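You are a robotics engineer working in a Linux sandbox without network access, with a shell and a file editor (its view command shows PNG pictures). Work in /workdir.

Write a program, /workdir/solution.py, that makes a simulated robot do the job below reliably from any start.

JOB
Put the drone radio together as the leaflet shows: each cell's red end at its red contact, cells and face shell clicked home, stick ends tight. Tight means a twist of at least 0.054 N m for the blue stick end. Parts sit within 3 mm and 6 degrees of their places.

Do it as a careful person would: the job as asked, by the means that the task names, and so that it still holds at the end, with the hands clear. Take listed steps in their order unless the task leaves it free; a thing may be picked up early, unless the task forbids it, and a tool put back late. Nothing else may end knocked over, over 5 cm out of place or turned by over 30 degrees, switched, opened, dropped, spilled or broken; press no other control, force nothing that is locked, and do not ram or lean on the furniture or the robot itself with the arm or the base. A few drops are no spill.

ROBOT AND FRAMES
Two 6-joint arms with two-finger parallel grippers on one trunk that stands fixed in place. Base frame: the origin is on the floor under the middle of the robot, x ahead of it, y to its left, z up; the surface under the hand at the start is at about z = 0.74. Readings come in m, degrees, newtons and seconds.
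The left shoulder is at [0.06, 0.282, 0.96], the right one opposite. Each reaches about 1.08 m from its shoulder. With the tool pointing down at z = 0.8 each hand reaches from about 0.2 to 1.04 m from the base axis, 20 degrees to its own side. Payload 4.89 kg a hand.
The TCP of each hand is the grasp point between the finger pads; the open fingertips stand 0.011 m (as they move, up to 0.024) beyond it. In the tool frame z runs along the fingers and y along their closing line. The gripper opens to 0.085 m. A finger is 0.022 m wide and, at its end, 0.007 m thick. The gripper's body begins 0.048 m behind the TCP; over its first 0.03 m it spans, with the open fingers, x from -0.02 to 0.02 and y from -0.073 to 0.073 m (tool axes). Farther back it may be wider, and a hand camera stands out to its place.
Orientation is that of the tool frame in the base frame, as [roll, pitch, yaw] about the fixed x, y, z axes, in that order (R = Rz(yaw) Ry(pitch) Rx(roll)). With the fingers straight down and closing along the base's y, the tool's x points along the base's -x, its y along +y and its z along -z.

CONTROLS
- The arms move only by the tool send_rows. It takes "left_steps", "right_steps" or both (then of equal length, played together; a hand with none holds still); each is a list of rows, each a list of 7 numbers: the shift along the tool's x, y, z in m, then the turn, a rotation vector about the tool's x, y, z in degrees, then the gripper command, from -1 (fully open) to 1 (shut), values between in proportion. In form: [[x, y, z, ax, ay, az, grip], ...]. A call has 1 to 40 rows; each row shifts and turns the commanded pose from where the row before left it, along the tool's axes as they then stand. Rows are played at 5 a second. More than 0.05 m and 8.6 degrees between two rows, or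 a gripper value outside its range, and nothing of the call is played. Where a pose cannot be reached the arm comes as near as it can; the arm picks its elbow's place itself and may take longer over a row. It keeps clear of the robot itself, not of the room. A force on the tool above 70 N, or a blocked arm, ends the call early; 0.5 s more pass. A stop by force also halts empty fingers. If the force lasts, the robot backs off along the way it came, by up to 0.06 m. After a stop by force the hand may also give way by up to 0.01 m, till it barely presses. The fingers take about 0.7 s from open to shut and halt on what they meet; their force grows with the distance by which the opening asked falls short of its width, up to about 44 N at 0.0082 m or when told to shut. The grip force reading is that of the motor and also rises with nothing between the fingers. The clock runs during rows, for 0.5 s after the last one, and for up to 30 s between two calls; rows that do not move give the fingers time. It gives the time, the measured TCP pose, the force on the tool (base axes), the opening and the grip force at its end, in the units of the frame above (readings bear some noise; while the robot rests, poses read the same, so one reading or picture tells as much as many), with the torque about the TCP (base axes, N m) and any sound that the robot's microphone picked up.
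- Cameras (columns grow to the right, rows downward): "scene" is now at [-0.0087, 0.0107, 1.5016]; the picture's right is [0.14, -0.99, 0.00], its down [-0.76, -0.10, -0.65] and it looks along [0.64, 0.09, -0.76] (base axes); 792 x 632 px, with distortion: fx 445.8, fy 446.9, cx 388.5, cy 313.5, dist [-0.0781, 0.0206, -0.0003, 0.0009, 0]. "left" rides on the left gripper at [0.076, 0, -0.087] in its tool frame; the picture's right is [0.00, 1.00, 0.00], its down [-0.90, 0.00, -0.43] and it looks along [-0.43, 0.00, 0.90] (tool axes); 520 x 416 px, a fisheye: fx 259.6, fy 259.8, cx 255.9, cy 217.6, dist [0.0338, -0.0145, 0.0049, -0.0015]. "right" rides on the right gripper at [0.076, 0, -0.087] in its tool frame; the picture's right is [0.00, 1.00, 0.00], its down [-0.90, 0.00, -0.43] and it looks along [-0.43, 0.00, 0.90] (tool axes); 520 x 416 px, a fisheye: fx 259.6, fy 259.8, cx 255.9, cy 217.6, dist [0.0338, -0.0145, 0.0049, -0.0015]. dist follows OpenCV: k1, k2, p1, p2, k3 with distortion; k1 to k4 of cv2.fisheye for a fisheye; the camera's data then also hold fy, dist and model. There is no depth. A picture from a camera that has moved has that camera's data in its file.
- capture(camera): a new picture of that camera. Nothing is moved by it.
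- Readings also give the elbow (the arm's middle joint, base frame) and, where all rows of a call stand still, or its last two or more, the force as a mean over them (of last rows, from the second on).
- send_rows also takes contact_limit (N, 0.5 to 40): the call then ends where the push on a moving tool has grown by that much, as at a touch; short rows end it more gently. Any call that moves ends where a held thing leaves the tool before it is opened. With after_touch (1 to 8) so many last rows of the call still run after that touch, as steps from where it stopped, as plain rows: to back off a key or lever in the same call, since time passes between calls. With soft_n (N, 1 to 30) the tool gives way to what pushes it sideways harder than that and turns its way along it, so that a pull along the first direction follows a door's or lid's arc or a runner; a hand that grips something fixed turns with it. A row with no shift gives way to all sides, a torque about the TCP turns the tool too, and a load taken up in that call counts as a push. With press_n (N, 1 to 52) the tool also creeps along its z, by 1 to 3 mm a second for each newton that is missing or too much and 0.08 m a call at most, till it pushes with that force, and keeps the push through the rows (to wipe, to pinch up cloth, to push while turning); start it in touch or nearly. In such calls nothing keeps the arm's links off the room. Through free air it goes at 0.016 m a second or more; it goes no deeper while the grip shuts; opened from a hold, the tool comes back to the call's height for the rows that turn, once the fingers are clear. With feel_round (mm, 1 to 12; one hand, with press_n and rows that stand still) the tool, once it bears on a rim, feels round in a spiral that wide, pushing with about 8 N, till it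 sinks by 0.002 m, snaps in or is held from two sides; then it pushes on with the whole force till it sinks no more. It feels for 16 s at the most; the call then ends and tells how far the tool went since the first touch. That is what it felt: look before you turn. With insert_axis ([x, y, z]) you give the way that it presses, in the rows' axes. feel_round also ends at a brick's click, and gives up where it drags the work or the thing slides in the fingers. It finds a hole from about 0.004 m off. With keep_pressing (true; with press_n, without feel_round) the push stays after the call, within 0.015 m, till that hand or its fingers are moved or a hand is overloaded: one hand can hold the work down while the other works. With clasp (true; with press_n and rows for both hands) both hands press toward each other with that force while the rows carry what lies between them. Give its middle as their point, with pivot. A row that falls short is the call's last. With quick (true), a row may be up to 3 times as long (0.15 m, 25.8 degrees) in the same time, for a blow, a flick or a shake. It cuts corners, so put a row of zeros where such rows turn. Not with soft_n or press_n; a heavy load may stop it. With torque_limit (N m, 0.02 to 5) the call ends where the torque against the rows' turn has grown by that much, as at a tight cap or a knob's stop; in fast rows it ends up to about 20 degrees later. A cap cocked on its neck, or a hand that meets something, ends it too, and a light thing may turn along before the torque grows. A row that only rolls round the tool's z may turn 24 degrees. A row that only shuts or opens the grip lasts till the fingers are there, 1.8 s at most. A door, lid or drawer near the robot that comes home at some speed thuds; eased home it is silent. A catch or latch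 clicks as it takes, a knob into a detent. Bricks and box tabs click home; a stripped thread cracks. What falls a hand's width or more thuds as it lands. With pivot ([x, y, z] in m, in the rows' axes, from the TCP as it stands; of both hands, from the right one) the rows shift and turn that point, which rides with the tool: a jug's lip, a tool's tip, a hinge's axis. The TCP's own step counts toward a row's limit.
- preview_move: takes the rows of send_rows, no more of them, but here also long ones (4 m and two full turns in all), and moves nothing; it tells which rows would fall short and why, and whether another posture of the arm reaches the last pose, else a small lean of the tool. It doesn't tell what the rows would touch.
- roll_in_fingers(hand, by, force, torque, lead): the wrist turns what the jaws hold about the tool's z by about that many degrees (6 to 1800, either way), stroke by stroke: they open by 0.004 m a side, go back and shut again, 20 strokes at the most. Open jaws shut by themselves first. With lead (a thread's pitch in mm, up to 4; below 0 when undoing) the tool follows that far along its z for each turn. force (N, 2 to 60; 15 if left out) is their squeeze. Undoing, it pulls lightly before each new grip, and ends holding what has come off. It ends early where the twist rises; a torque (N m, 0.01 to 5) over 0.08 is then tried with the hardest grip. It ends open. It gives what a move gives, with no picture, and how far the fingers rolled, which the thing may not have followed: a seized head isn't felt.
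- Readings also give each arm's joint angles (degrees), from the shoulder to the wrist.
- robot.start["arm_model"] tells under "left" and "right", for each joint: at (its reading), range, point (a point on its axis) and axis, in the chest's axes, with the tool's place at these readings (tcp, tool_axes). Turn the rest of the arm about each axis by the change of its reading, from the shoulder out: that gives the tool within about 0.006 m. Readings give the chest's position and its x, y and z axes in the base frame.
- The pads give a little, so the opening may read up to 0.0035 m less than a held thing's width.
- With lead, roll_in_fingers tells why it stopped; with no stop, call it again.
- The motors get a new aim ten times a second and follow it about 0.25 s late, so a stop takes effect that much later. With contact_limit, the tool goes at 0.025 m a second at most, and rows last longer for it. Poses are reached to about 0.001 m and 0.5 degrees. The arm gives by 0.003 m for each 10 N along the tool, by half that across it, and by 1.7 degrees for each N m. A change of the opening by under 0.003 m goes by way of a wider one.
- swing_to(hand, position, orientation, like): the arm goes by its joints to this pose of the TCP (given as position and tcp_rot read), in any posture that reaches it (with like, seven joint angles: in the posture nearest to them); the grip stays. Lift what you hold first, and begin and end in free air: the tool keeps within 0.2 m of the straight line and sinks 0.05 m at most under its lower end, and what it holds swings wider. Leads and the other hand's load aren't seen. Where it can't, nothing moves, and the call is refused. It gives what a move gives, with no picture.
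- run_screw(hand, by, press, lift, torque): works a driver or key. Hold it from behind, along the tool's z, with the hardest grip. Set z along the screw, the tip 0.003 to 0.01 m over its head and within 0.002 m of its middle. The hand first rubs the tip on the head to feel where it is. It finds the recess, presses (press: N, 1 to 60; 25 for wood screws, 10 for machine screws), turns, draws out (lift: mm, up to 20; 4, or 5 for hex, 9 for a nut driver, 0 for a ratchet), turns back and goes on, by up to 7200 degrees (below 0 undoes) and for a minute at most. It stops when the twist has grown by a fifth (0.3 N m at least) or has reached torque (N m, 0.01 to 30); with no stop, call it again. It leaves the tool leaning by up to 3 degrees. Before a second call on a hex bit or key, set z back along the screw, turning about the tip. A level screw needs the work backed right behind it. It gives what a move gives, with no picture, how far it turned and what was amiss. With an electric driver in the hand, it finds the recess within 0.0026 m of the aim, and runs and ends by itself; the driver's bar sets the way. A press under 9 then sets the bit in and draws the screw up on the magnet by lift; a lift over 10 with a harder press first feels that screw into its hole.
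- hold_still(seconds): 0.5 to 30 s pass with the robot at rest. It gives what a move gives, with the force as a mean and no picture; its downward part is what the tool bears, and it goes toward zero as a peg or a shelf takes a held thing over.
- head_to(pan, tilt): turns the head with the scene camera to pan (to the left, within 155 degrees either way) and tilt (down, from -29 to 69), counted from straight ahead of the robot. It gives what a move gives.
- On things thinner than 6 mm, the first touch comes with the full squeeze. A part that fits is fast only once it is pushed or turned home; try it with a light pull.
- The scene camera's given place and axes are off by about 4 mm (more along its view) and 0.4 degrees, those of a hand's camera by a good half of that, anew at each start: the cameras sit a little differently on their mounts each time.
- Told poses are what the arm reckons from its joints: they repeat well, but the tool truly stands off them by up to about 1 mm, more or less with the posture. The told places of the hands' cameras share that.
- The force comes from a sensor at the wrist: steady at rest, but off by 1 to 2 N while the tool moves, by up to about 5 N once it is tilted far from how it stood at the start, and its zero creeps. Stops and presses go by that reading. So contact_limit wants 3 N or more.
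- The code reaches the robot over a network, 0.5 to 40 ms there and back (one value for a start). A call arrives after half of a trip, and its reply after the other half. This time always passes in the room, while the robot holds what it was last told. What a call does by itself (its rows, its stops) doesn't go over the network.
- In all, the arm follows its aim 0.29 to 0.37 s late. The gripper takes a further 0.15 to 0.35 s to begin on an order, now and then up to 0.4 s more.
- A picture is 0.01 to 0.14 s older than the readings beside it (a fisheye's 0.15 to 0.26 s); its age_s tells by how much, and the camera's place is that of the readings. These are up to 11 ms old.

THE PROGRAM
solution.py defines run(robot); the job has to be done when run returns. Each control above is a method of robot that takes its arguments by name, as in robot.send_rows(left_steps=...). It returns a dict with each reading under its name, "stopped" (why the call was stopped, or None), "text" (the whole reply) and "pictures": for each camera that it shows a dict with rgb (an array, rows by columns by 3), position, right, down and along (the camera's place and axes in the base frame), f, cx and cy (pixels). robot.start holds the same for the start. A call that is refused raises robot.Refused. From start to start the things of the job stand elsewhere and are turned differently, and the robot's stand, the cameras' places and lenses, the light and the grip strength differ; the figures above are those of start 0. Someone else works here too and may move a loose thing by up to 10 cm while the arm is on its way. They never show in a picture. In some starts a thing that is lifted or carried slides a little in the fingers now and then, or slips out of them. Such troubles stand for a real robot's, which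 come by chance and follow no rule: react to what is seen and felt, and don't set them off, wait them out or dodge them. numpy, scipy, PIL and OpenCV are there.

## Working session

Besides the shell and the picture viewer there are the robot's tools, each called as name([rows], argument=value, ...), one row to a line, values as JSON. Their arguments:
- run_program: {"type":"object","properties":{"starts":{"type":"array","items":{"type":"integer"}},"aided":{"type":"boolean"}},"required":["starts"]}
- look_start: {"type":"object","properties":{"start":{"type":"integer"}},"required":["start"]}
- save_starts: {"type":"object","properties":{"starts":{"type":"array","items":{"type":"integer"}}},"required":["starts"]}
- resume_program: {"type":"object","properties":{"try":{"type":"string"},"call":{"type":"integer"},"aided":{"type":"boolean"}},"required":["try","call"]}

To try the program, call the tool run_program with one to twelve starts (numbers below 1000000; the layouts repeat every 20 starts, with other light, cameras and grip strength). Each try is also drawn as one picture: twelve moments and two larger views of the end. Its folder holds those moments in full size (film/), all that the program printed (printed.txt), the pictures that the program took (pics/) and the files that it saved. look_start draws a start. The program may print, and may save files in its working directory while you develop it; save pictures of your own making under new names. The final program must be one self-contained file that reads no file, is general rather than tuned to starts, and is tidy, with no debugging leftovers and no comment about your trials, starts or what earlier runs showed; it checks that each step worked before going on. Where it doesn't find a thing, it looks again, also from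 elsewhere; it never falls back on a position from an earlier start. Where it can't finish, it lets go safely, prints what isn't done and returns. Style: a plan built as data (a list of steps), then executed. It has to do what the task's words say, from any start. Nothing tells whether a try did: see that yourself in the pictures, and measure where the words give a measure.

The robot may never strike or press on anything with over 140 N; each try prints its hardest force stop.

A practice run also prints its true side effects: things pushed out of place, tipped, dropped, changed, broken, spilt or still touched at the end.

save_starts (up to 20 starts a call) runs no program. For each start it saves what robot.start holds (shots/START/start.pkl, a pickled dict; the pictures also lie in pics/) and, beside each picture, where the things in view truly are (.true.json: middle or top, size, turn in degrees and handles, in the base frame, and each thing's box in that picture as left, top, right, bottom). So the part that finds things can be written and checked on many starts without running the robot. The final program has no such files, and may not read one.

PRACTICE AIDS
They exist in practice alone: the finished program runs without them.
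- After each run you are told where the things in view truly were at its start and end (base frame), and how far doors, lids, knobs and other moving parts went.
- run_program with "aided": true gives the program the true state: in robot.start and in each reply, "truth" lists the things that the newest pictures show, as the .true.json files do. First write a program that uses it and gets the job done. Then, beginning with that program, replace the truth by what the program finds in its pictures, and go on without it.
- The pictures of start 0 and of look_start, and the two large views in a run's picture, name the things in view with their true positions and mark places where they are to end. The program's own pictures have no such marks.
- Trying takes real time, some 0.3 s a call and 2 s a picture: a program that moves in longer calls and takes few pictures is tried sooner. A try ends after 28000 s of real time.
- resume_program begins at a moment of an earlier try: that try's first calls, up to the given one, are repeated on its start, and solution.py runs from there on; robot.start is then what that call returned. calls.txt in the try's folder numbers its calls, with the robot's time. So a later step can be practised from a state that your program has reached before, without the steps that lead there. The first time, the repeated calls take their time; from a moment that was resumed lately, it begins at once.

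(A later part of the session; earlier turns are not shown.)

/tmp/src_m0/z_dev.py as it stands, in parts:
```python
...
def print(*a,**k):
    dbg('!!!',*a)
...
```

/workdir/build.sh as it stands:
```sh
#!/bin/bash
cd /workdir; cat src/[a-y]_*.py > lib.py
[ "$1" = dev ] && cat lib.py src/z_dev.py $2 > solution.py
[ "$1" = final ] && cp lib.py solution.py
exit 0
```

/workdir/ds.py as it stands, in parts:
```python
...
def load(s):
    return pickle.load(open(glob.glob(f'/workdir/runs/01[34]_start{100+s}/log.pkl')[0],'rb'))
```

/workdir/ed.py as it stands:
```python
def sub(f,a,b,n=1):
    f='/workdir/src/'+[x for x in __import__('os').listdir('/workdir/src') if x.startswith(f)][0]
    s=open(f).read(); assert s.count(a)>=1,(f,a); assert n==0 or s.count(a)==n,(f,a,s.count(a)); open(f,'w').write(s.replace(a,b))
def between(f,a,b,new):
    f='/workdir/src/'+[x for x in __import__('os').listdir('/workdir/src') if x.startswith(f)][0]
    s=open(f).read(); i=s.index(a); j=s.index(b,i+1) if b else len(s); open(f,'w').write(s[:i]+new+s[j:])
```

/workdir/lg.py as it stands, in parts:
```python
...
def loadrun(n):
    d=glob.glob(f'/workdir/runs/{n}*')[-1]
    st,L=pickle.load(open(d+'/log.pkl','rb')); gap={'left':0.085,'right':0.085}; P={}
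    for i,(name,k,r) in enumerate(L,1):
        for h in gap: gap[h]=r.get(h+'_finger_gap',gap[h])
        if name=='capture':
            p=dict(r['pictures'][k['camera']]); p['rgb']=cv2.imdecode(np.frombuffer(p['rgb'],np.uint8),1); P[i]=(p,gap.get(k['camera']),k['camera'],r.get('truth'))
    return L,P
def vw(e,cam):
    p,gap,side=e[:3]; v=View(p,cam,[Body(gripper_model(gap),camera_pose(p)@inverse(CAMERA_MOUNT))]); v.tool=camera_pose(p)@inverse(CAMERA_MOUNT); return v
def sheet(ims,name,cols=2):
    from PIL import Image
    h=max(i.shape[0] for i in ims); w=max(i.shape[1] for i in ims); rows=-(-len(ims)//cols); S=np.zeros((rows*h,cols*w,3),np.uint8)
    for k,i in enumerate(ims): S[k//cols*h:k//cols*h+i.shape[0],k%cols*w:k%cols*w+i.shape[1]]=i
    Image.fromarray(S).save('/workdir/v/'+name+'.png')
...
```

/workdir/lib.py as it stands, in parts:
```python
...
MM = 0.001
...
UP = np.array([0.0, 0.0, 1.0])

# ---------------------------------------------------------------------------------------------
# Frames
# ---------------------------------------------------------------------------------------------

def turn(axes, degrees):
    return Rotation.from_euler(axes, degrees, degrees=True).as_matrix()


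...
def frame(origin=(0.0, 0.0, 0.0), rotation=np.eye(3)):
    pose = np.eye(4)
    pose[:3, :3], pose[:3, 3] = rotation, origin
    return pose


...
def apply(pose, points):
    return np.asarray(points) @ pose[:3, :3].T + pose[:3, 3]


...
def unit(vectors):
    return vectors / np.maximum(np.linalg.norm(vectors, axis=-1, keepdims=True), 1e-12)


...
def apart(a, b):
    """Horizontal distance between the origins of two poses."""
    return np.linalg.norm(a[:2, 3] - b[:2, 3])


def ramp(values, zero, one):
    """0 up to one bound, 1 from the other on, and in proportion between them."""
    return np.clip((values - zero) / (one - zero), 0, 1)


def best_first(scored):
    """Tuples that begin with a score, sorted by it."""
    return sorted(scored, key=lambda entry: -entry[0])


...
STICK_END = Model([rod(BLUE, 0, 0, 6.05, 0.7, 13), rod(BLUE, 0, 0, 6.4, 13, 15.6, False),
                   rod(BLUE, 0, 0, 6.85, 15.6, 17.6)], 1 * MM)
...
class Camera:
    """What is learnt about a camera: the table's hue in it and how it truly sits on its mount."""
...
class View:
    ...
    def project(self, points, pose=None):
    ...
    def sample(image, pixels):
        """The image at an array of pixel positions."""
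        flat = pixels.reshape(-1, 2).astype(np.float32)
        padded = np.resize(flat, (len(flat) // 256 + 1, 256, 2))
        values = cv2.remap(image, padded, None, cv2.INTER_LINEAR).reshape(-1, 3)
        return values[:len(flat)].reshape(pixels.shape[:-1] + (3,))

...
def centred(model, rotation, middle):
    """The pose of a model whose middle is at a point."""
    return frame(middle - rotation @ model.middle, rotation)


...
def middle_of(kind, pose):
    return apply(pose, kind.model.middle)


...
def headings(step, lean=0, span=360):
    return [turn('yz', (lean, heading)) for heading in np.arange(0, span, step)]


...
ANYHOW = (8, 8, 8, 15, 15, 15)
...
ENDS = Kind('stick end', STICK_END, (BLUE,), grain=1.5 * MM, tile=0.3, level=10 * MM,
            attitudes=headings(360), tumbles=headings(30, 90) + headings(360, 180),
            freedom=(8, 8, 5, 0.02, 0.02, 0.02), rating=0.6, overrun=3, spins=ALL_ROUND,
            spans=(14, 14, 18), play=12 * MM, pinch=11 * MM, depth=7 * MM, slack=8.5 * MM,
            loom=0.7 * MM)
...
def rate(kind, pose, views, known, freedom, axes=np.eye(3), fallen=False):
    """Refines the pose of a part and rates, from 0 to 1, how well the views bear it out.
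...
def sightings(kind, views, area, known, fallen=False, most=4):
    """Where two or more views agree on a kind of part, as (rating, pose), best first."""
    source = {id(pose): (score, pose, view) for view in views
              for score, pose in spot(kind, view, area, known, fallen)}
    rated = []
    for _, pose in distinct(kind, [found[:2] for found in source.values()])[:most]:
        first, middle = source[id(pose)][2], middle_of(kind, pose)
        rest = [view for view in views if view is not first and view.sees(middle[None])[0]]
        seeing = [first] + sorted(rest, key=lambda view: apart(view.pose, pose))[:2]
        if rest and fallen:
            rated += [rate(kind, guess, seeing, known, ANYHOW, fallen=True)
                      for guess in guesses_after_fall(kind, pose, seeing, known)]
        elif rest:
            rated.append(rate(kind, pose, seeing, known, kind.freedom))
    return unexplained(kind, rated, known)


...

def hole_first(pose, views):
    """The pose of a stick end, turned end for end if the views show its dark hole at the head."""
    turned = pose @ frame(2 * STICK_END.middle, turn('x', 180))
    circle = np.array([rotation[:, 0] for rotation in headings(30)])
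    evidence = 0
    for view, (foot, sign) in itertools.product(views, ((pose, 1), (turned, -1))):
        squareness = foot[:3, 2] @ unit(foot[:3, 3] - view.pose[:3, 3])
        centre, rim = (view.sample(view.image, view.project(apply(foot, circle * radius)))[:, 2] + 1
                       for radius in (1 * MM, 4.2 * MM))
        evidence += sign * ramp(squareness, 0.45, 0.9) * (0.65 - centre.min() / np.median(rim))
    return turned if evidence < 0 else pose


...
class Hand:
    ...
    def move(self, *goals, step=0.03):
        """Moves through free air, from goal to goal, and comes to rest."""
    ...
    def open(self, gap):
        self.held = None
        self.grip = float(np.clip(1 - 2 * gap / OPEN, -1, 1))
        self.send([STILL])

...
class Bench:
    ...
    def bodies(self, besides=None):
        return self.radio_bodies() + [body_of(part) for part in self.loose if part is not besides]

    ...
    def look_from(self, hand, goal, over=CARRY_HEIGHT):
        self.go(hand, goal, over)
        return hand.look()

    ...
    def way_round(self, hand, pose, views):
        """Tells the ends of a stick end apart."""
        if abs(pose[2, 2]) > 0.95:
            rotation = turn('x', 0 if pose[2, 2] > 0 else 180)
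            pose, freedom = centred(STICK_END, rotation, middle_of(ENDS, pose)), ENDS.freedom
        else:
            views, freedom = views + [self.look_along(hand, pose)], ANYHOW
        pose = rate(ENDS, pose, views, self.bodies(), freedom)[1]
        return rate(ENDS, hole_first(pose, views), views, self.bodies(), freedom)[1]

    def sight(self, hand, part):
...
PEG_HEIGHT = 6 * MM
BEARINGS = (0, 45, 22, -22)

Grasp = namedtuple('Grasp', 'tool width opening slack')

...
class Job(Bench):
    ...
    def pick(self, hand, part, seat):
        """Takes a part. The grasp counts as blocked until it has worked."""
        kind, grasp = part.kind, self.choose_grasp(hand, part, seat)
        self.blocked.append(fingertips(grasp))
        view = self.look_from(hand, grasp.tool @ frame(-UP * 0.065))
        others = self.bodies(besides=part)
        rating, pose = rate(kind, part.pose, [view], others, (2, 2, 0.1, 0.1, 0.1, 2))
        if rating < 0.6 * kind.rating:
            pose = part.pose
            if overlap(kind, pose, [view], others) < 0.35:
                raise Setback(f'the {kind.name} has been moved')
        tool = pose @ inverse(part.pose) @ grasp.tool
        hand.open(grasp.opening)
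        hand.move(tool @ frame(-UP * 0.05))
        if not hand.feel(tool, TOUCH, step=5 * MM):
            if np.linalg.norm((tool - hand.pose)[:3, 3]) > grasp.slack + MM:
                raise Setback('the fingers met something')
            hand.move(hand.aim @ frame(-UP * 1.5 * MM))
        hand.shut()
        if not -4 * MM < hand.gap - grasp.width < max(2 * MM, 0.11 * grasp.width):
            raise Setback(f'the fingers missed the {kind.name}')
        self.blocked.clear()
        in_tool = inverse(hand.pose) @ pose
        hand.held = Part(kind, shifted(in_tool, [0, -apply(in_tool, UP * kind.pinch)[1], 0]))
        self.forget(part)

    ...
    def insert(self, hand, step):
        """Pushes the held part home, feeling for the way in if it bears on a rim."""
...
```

```bash
cd /workdir; cat /tmp/q9.py; cat src/z_dev.py; cat lg.py; ls -la /tmp/lying.pkl; grep -n "STICK_END" -A8 src/b_models.py | head -40
```

```text
import sys; sys.path.insert(0,'/workdir')
from lg import *
import lib
C=pickle.load(open('/tmp/lying.pkl','rb')); ims=[]
def ev(pose,views):
    turned = pose @ frame(2 * STICK_END.middle, turn('x', 180)); circle = np.array([rotation[:, 0] for rotation in headings(30)]); e=[]
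    for view, (foot, sign) in itertools.product(views, ((pose, 1), (turned, -1))):
        squareness = foot[:3, 2] @ unit(foot[:3, 3] - view.pose[:3, 3])
        centre, rim = (view.sample(view.image, view.project(apply(foot, circle * radius)))[:, 2] + 1 for radius in (1 * MM, 4.2 * MM))
        e.append(sign * ramp(squareness, 0.45, 0.9) * (0.65 - centre.min() / np.median(rim)))
    return sum(e)
for k,(n,i,pose,V,B) in enumerate(C):
    flip=frame(2*STICK_END.middle,turn('x',180))
    if pose[:3,2]@(pose[:3,3]-V[2].pose[:3,3])<0: pose=pose@flip   # hole towards the camera
    r=[rate(ENDS,p,V,B,ANYHOW) for p in (pose,pose@flip)]
    rms=[np.concatenate([np.minimum(abs(misses(v,e)),1.5)[e.weights>0.5] for v in V for e in [trace(v,[Body(STICK_END,p)],B,2)]]).mean() for _,p in r]
    e=ev(pose,V); print(k,n,i,'hole %.2f'%e,'rate %.2f %.2f d %.2f'%(r[0][0],r[1][0],r[0][0]-r[1][0]),'miss d %.2f'%(rms[1]-rms[0]),'<<<' if e*(r[0][0]-r[1][0])<0 else '')
    v=V[2]; c=np.round(v.project(middle_of(ENDS,pose))).astype(int); h=22
    im=np.clip(v.image,0,255).astype(np.uint8)[c[1]-h:c[1]+h,c[0]-h:c[0]+h]; im=gam(cv2.resize(im,None,fx=3,fy=3,interpolation=cv2.INTER_CUBIC),0.7).copy(); cv2.putText(im,str(k),(2,14),0,0.5,(255,0,0),1); ims.append(im)
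sheet(ims,'a',10)


# ---- development wrapper (not part of the final program) ----
import pickle as _pk, time as _tm, traceback as _tb, sys as _sys, builtins as _bi
def _ps(T):
    return f"{np.round(T[:3,3]*1000,1).tolist()} {np.round(Rotation.from_matrix(T[:3,:3]).as_euler('zyx',degrees=True),1).tolist() if abs(T[2,2])>0.9 else np.round(T[:3,2],3).tolist()}"
class _Rec:
    def __init__(s,robot,out):
        s.r=robot; s.start=robot.start; s.Refused=robot.Refused; s.log=[]; s.out=out
    def __getattr__(s,name):
        def f(**k):
            if _tm.time()-_T0>3300: raise RuntimeError('dev time limit')
            r=getattr(s.r,name)(**k)
            q={a:b for a,b in r.items()}
            if 'pictures' in q: q['pictures']={c:{**p,'rgb':cv2.imencode('.png',p['rgb'])[1].tobytes()} for c,p in q['pictures'].items()}
            s.log.append((name,k,q)); n=len(s.log)
            fr=_sys._getframe(1); st=[]
            while fr is not None and len(st)<4:
                if fr.f_code.co_name not in('call','send','wrapped','<listcomp>'): st.append(fr.f_code.co_name)
                fr=fr.f_back
            who='<'.join(st[:3])
            if name=='capture':
                tr=[f"{t['name'][-6:]}{np.round(np.array(t['centre'])*1000).astype(int).tolist()}y{t['yaw']:.0f}t{t['tilt']}" for t in r.get('truth') or [] if any(w in t['name'] for w in('shell','lithium','gimbal','stick end'))]
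                _bi.print(f"#{n} capture {k['camera']} {who}",file=s.out,flush=True)
                if tr: _bi.print('   T',' '.join(tr).replace(', ',','),file=s.out,flush=True)
            else:
                h=k.get('hand') or ('left' if 'left_steps' in k else 'right' if 'right_steps' in k else getattr(_sys._getframe(1).f_locals.get('self'),'side','left'))
                known=('time','left_','right_','chest','head pan','left joints allow','right joints allow')
                ex=' | '.join(l for l in r['text'].split('\n') if not l.startswith(known)).replace("the force on the tool changed by as much as was asked; the commanded pose now lies on the row's line, as far along as the tool got",'TOUCH')
                op={a:(len(b) if a.endswith('steps') else b) for a,b in k.items()}
                if h+'_position' in r:
                    _bi.print(f"#{n} t{r['time']:.0f} {who} {name if name!='send_rows' else ''}{list(op.values())} {h[0]} p{np.round(np.array(r[h+'_position'])*1000,1).tolist()} r{r[h+'_tcp_rot']} F{r.get(h+'_mean force') or r[h+'_contact_force']} Tz{r[h+'_ft_torque'][2]} g{r[h+'_finger_gap']*1000:.1f}/{r[h+'_grasp_force']:.0f} {ex}".replace(', ',','),file=s.out,flush=True)
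                else: _bi.print(f"#{n} {name} {ex}",file=s.out,flush=True)
            return r
        return f
_run=run
_T0=_tm.time()
_out=None
def dbg(*a): _bi.print('  ',*a,file=_out,flush=True)
def print(*a,**k):
    dbg('!!!',*a)
_fit=fit
def fit(parts,pose,views,*a,**k):
    f=_fit(parts,pose,views,*a,**k); fr=_sys._getframe(1)
    names=[]
    while fr is not None: names.append(fr.f_code.co_name); fr=fr.f_back
    if 'sightings' not in names and 'spot_radio' not in names and 'weigh_up' not in names:
        nm={id(BACK_SHELL):'back',id(FACE_SHELL):'face',id(CELL):'cell',id(GIMBAL):'gimbal',id(STICK_END):'end'}.get(id(list(parts)[0][0]),'?')
        dbg('fit',names[0],nm,len(views),_ps(f.pose),'d',np.round((f.pose[:3,3]-pose[:3,3])*1000,1).tolist(),'%.1fdeg'%np.degrees(Rotation.from_matrix(pose[:3,:3].T@f.pose[:3,:3]).magnitude()),'q%.2f'%f[1])
    return f
_sightings=sightings
def sightings(kind,views,area,known,fallen=False,most=4):
    r=_sightings(kind,views,area,known,fallen,most)
    dbg('sight',kind.name,len(views),'fallen' if fallen else '',' ; '.join(f"{a:.2f} {np.round(middle_of(kind,p)*1000).astype(int).tolist()} {np.round(p[:3,2],2).tolist() if p[2,2]<0.995 else ''}" for a,p in r[:3]))
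    return r
def run(robot):
    global _out
    _out=open('out.txt','w'); rec=_Rec(robot,_out); t=_tm.time()
    try: (globals().get('experiment') or _run)(rec)
    except Exception:
        _tb.print_exc(file=_out); _bi.print('CRASH',_tb.format_exc()[-300:])
    finally:
        dbg('real time',round(_tm.time()-t),'cpu',round(_tm.process_time()))
        st=dict(robot.start); st.pop('pictures',None)
        _pk.dump((st,rec.log),open('log.pkl','wb'))
_rate=rate
def rate(kind,pose,views,*a,**k):
    r,p=_rate(kind,pose,views,*a,**k); fr=_sys._getframe(1); L=fr.f_locals; who=fr.f_code.co_name
    if who=='is_seated': dbg('>>>',L['step'].name,round(r,2),np.round(L['self'].radio[:3,:3].T@(p-pose)[:3,3]/MM,1),round(angle_between(p[:3,2],pose[:3,2]),1))
    if who=='weigh_up' and (r>1.2*kind.rating or L['down']==L['across']==L['tilt']==0): dbg('held',round(r,2),_ps(inverse(L['hand'].pose)@p@inverse(L['in_tool'])))
    return r,p
_cg=Job.choose_grasp
def wrapped(self,*a):
    b=_cg(self,*a); dbg('grasp',_ps(b.tool),'h%.0f'%heading_of(b.tool),np.round(np.array(b[1:])/MM,1)); return b
Job.choose_grasp=wrapped
_op=Hand.open
def wrapped(self,gap):
    fr=_sys._getframe(1)
    if fr.f_code.co_name=='bears_twist': dbg('twists',round(fr.f_locals['zero'],3),np.round(fr.f_locals['twists'][2:],3))
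    _op(self,gap)
Hand.open=wrapped
from dv import *
import glob
def loadrun(n):
    d=glob.glob(f'/workdir/runs/{n}*')[-1]
    st,L=pickle.load(open(d+'/log.pkl','rb')); gap={'left':0.085,'right':0.085}; P={}
    for i,(name,k,r) in enumerate(L,1):
        for h in gap: gap[h]=r.get(h+'_finger_gap',gap[h])
        if name=='capture':
            p=dict(r['pictures'][k['camera']]); p['rgb']=cv2.imdecode(np.frombuffer(p['rgb'],np.uint8),1); P[i]=(p,gap.get(k['camera']),k['camera'],r.get('truth'))
    return L,P
def vw(e,cam):
    p,gap,side=e[:3]; v=View(p,cam,[Body(gripper_model(gap),camera_pose(p)@inverse(CAMERA_MOUNT))]); v.tool=camera_pose(p)@inverse(CAMERA_MOUNT); return v
def sheet(ims,name,cols=2):
    from PIL import Image
    h=max(i.shape[0] for i in ims); w=max(i.shape[1] for i in ims); rows=-(-len(ims)//cols); S=np.zeros((rows*h,cols*w,3),np.uint8)
    for k,i in enumerate(ims): S[k//cols*h:k//cols*h+i.shape[0],k%cols*w:k%cols*w+i.shape[1]]=i
    Image.fromarray(S).save('/workdir/v/'+name+'.png')
I=np.eye(4)
def prep(n,guess,first=8):
    L,P=loadrun(n); ids=sorted(P); cam=Camera(); V={i:vw(P[i],cam) for i in ids if P[i][2]=='left'}
    R=frame((guess[0],guess[1],TABLE),turn('z',guess[2])); C=[V[i] for i in ids[first:first+4]]
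    f=fit([(BACK_SHELL,I)],R,C,ON_TABLE,calibrate=cam,reaches=(9,9,7,5,4,3,2,2,2))
    return L,P,V,cam,f.pose
-rw-r--r-- 1 agent agent 1322417336 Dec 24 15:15 /tmp/lying.pkl
191:STICK_END = Model([rod(BLUE, 0, 0, 6.05, 0.7, 13), rod(BLUE, 0, 0, 6.4, 13, 15.6, False),
192-                   rod(BLUE, 0, 0, 6.85, 15.6, 17.6)], 1 * MM)
193-
194-
195-def fingertip_depth(gap):
196-    """How far the fingertips stand beyond the TCP at an opening."""
197-    return np.interp(gap / MM, (0, 21, 32, 42, 64, 85), (24, 24.2, 23.2, 22, 17.7, 10.7)) * MM
198-
199-
```

```bash
cd /workdir; cp -r src /tmp/src_m1; cat > /tmp/e1.py <<'E'
import sys; sys.path.insert(0,'/workdir')
from ed import *
sub('g_',"hand.move(tool @ frame(-UP * 0.05))","hand.move(tool @ STAND_OFF)")
sub('g_',"self.look_from(hand, grasp.tool @ frame(-UP * 0.065))","self.look_from(hand, grasp.tool @ STAND_OFF)")
sub('g_',"BEARINGS = (0, 45, 22, -22)\n","BEARINGS = (0, 45, 22, -22)\nSTAND_OFF = frame(-UP * 0.065)\n")
between('d_',"def hole_first(pose, views):","\n\n# ------",'''def hole_shown(pose, views):
    """How clearly the views show a stick end's dark hole at its foot; below 0 if they show none."""
    circle = np.array([rotation[:, 0] for rotation in headings(30)])
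    evidence = 0
    for view in views:
        squareness = pose[:3, 2] @ unit(pose[:3, 3] - view.pose[:3, 3])
        centre, rim = (view.sample(view.image, view.project(apply(pose, circle * radius)))[:, 2] + 1
                       for radius in (1 * MM, 4.2 * MM))
        evidence += ramp(squareness, 0.45, 0.9) * (0.72 - centre.min() / np.median(rim))
    return evidence
''')
sub('f_','''        """Tells the ends of a stick end apart."""''','''        """Tells the ends of a stick end apart, by its outline and its hole."""''')
sub('f_','''        return rate(ENDS, hole_first(pose, views), views, self.bodies(), freedom)[1]
''','''        rated = []
        for guess in (pose, pose @ frame(2 * STICK_END.middle, turn('x', 180))):
            rating, refined = rate(ENDS, guess, views, self.bodies(), freedom)
            rated.append((2 * rating + hole_shown(guess, views), refined))
        return best_first(rated)[0][1]
''')
E
python /tmp/e1.py; ./build.sh final; awk 'length>100' solution.py | wc -l; grep -n "def hole_shown" -A14 solution.py
cat > /tmp/q10.py <<'E'
import sys; sys.path.insert(0,'/workdir')
from lg import *
import lib
C=pickle.load(open('/tmp/lying.pkl','rb')); ims=[]
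def ev(pose,views):
    turned = pose @ frame(2 * STICK_END.middle, turn('x', 180)); circle = np.array([rotation[:, 0] for rotation in headings(30)]); e=[]
    for view, (foot, sign) in itertools.product(views, ((pose, 1), (turned, -1))):
        squareness = foot[:3, 2] @ unit(foot[:3, 3] - view.pose[:3, 3])
        centre, rim = (view.sample(view.image, view.project(apply(foot, circle * radius)))[:, 2] + 1 for radius in (1 * MM, 4.2 * MM))
        e.append(sign * ramp(squareness, 0.45, 0.9) * (0.65 - centre.min() / np.median(rim)))
    return sum(e)
m=[]
for k,(n,i,pose,V,B) in enumerate(C):
    if 19<=k<=29: continue
    flip=frame(2*STICK_END.middle,turn('x',180))
    if pose[:3,2]@(pose[:3,3]-V[2].pose[:3,3])<0: pose=pose@flip
    s=[2*rate(ENDS,p,V,B,ANYHOW)[0]+lib.hole_shown(p,V) for p in (pose,pose@flip)]
    e=ev(pose,V); d=s[0]-s[1]; m.append((abs(e),abs(d)))
    if e*d<=0 or abs(d)<0.08:
        print(k,n,i,'old %.2f new %.2f'%(e,d))
        v=V[2]; c=np.round(v.project(middle_of(ENDS,pose))).astype(int); h=22
        im=np.clip(v.image,0,255).astype(np.uint8)[c[1]-h:c[1]+h,c[0]-h:c[0]+h]; im=gam(cv2.resize(im,None,fx=4,fy=4,interpolation=cv2.INTER_CUBIC),0.7).copy(); cv2.putText(im,'%d %+.2f'%(k,d),(2,14),0,0.5,(255,0,0),1); ims.append(im)
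print(np.percentile(m,[5,10,25,50],axis=0))
sheet(ims,'a',6)
E
time python /tmp/q10.py
```

```text
0
793:def hole_shown(pose, views):
794-    """How clearly the views show a stick end's dark hole at its foot; below 0 if they show none."""
795-    circle = np.array([rotation[:, 0] for rotation in headings(30)])
796-    evidence = 0
797-    for view in views:
798-        squareness = pose[:3, 2] @ unit(pose[:3, 3] - view.pose[:3, 3])
799-        centre, rim = (view.sample(view.image, view.project(apply(pose, circle * radius)))[:, 2] + 1
800-                       for radius in (1 * MM, 4.2 * MM))
801-        evidence += ramp(squareness, 0.45, 0.9) * (0.72 - centre.min() / np.median(rim))
802-    return evidence
803-
804-
805-# ---------------------------------------------------------------------------------------------
806-# Ways to hold a part
807-# ---------------------------------------------------------------------------------------------
14 028_start223 304 old 0.01 new -0.23
15 028_start223 347 old 0.02 new -0.03
42 040_start525 352 old 0.00 new 0.05
50 040_start530 414 old 0.07 new 0.02
80 042_start542 454 old -0.18 new -0.08
155 045_start577 279 old 0.01 new 0.08
160 045_start578 398 old -0.00 new 0.34
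161 045_start579 379 old 0.06 new 0.04
165 046_start615 309 old -0.05 new 0.17
167 046_start615 369 old 0.07 new -0.00
[[0.02 0.11]
 [0.06 0.17]
 [0.16 0.25]
 [0.22 0.36]]
real	0m40.266s
user	0m37.111s
sys	0m2.746s
```

View /workdir/v/a.png

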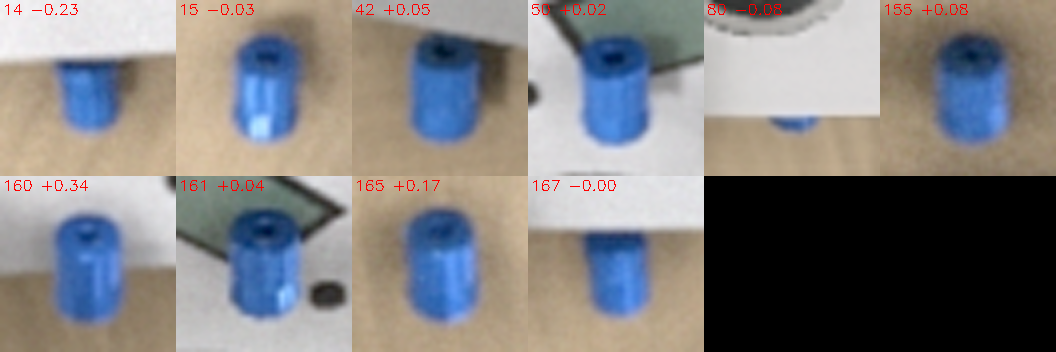

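```bash
cd /workdir; sed -i 's/(0.72 - centre.min()/(0.8 - centre.min()/' src/d_kinds.py; ./build.sh final; sed -i 's/abs(d)<0.08/abs(d)<0.14/' /tmp/q10.py; python /tmp/q10.py
```

```text
4 027_start150 383 old -0.07 new -0.13
14 028_start223 304 old 0.01 new -0.19
15 028_start223 347 old 0.02 new 0.02
42 040_start525 352 old 0.00 new 0.05
50 040_start530 414 old 0.07 new 0.06
56 040_start533 444 old 0.01 new 0.14
80 042_start542 454 old -0.18 new 0.03
128 044_start562 410 old -0.18 new -0.07
155 045_start577 279 old 0.01 new 0.13
160 045_start578 398 old -0.00 new 0.39
161 045_start579 379 old 0.06 new 0.09
165 046_start615 309 old -0.05 new 0.23
167 046_start615 369 old 0.07 new 0.05
[[0.02 0.13]
 [0.06 0.18]
 [0.16 0.26]
 [0.22 0.38]]
```

View /workdir/v/a.png

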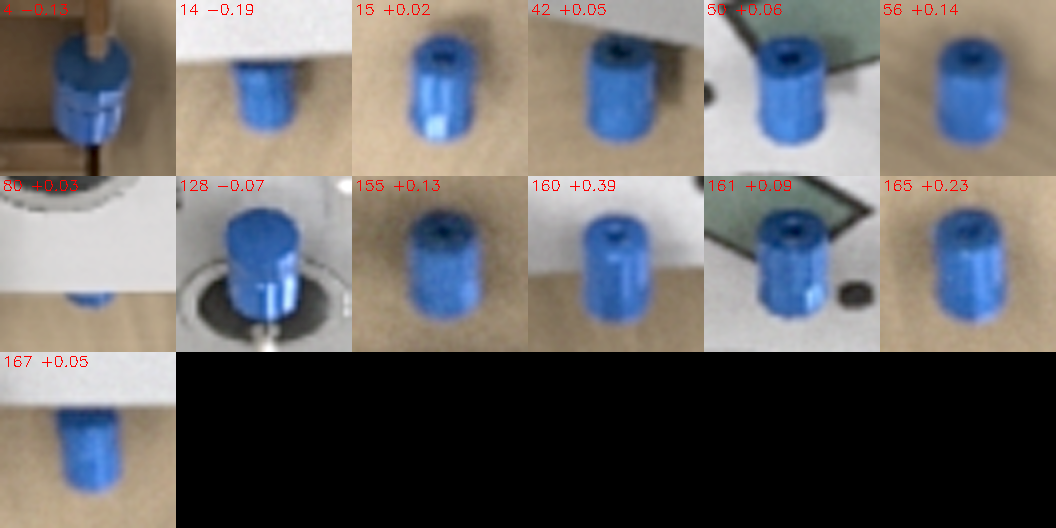

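```bash
cd /workdir; ls runs | tail -14; grep -n "fit rate end\|fit .* end\|sight stick" runs/046_start603/out.txt | head -12; grep -n "capture" runs/046_start603/out.txt | tail -14; python - <<'E'
import sys; sys.path.insert(0,'/workdir')
from lg import *
L,P=loadrun('046_start603'); i=sorted(P)[-5]; print([t for t in P[i][3] if 'stick' in t['name']])
E
```

```text
045_start577
045_start578
045_start579
045_start585
046_start236
046_start244
046_start556
046_start576
046_start596
046_start603
046_start604
046_start611
046_start615
046_start616
42:   sight stick end 8  0.77 [668, -136, 749]  ; 0.74 [735, -120, 749]  ; 0.13 [565, -374, 740] 
266:   sight stick end 2  0.90 [735, -120, 750] 
267:   fit rate end 2 [735.1, -120.4, 740.4] [0.0, -0.0, -0.0] d [-0.0, 0.0, 0.0] 0.0deg q1.00
268:   fit rate end 2 [735.1, -120.4, 740.4] [0.0, -0.0, -0.0] d [-0.0, 0.0, 0.0] 0.0deg q1.00
273:   fit rate end 1 [735.0, -120.4, 740.4] [0.0, 0.0, -0.0] d [-0.1, 0.0, 0.0] 0.0deg q1.00
300:   fit rate end 2 [731.8, -2.6, 782.7] [-65.0, 1.4, 0.1] d [-0.0, -0.2, -0.9] 1.4deg q0.98
337:   fit rate end 2 [731.0, -3.0, 780.8] [-65.4, 0.7, 0.3] d [-0.3, 0.0, -0.3] 0.8deg q1.00
345:   sight stick end 2  0.91 [669, -137, 748] 
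346:   fit rate end 2 [669.2, -136.8, 738.4] [0.0, -0.0, 0.0] d [0.0, -0.0, -0.1] 0.0deg q1.00
347:   fit rate end 2 [669.2, -136.8, 738.4] [0.0, -0.0, 0.0] d [0.0, -0.0, -0.0] 0.0deg q1.00
352:   fit rate end 1 [669.4, -136.8, 738.4] [-0.0, -0.0, -0.0] d [0.2, -0.0, 0.0] 0.0deg q1.00
379:   fit rate end 2 [690.9, 83.8, 783.1] [-65.3, 1.4, 0.5] d [-0.3, -0.3, -0.4] 1.4deg q1.00
284:#166 capture left look<look_from<bring
294:#173 capture left look<look_from<look_twice
297:#175 capture left look<look_from<look_twice
331:#204 capture left look<look_from<look_twice
334:#206 capture left look<look_from<look_twice
340:#208 capture left look<look_from<look_twice
343:#210 capture left look<look_from<look_twice
350:#212 capture left look<look_from<pick
358:#218 capture left look<look_from<bring
363:#220 capture left look<look_from<bring
373:#227 capture left look<look_from<look_twice
376:#229 capture left look<look_from<look_twice
410:#258 capture left look<look_from<look_twice
413:#260 capture left look<look_from<look_twice
[{'name': 'stick gimbal', 'centre': [0.691, 0.084, 0.766], 'size': [0.04, 0.04, 0.045], 'yaw': -65.0, 'tilt': 0, 'foot_top_z': [0.744, 0.789]}, {'name': 'stick gimbal', 'centre': [0.731, -0.004, 0.766], 'size': [0.04, 0.04, 0.045], 'yaw': 24.0, 'tilt': 0, 'foot_top_z': [0.744, 0.789]}, {'name': 'blue stick end', 'centre': [0.691, 0.084, 0.805], 'size': [0.014, 0.014, 0.018], 'yaw': -2.0, 'tilt': 1, 'foot_top_z': [0.796, 0.814]}, {'name': 'blue stick end', 'centre': [0.731, -0.004, 0.79], 'size': [0.014, 0.014, 0.018], 'yaw': -107.0, 'tilt': 0, 'foot_top_z': [0.781, 0.799]}]
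```

```bash
cd /workdir; cat > /tmp/q11.py <<'E'
import sys,re; sys.path.insert(0,'/workdir')
from lg import *
import lib,os
flip=frame(2*STICK_END.middle,turn('x',180)); out=[]
for d in sorted(glob.glob('/workdir/runs/04[456]_*')):
    n=os.path.basename(d)
    if not os.path.exists(d+'/log.pkl'): continue
    T=open(d+'/out.txt').read().split('\n'); cases=[]; caps=[]
    for k,l in enumerate(T):
        m=re.match(r'#(\d+) capture (\w+)',l)
        if m: caps.append((int(m[1]),m[2]))
        m=re.match(r'\s+sight stick end 2  ([\d.]+) \[(-?\d+), (-?\d+), (\d+)\] *(;|$)',l)
        if m and float(m[1])>0.8 and 'fit rate end 2' in T[k+1] and caps[-1][1]=='left': cases.append(([c[0] for c in caps[-2:]],np.array([float(x) for x in m.groups()[1:4]])*MM))
    if not cases: continue
    L,P=loadrun(n); cam=Camera(); ids=sorted(P); vw(P[ids[0]],cam)
    for c,mid in cases:
        V=[vw(P[i],cam) for i in c]
        r,pose=rate(ENDS,centred(STICK_END,np.eye(3),mid),V,[],ENDS.freedom)
        s=[(rate(ENDS,p,V,[],ENDS.freedom)[0],lib.hole_shown(p,V)) for p in (pose,pose@flip)]
        out.append((2*(s[0][0]-s[1][0])+s[0][1]-s[1][1],n,c[0],np.round(s,2).tolist()))
out.sort(); print(len(out)); [print(round(o[0],2),*o[1:]) for o in out[:8]]; print(np.median([o[0] for o in out]))
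E
time python /tmp/q11.py
```

```text
104
-0.54 044_start560 333 [[0.77, 0.0], [0.74, 0.6]]
0.53 046_start615 238 [[0.82, 0.0], [0.75, -0.39]]
0.55 046_start604 209 [[0.55, 0.0], [0.47, -0.39]]
0.64 044_start567 468 [[0.91, 0.0], [0.76, -0.35]]
0.65 045_start585 325 [[0.91, 0.0], [0.76, -0.35]]
0.68 044_start560 373 [[0.93, 0.0], [0.77, -0.37]]
0.69 044_start568 429 [[0.93, 0.0], [0.76, -0.34]]
0.7 045_start572 435 [[0.9, 0.0], [0.73, -0.37]]
0.7859660470630132
real	0m55.851s
user	0m54.246s
sys	0m1.039s
```

```bash
cd /workdir; ./build.sh final; python -c "import solution; print('ok')"; grep -c "dbg\|pickle\|open(" solution.py; grep -n "open(" solution.py | head -20; cp solution.py /tmp/solution_run047.py
```

```text
ok
8
1026:    def open(self, gap):
1032:        self.open(0)
1396:            hand.open(hand.gap + 8 * MM)
1400:        hand.open(OPEN)
1485:        hand.open(grasp.opening)
1652:        hand.open(ROLLING_GAP)
1658:            hand.open(ROLLING_GAP)
1678:        hand.open(ROLLING_GAP)
```

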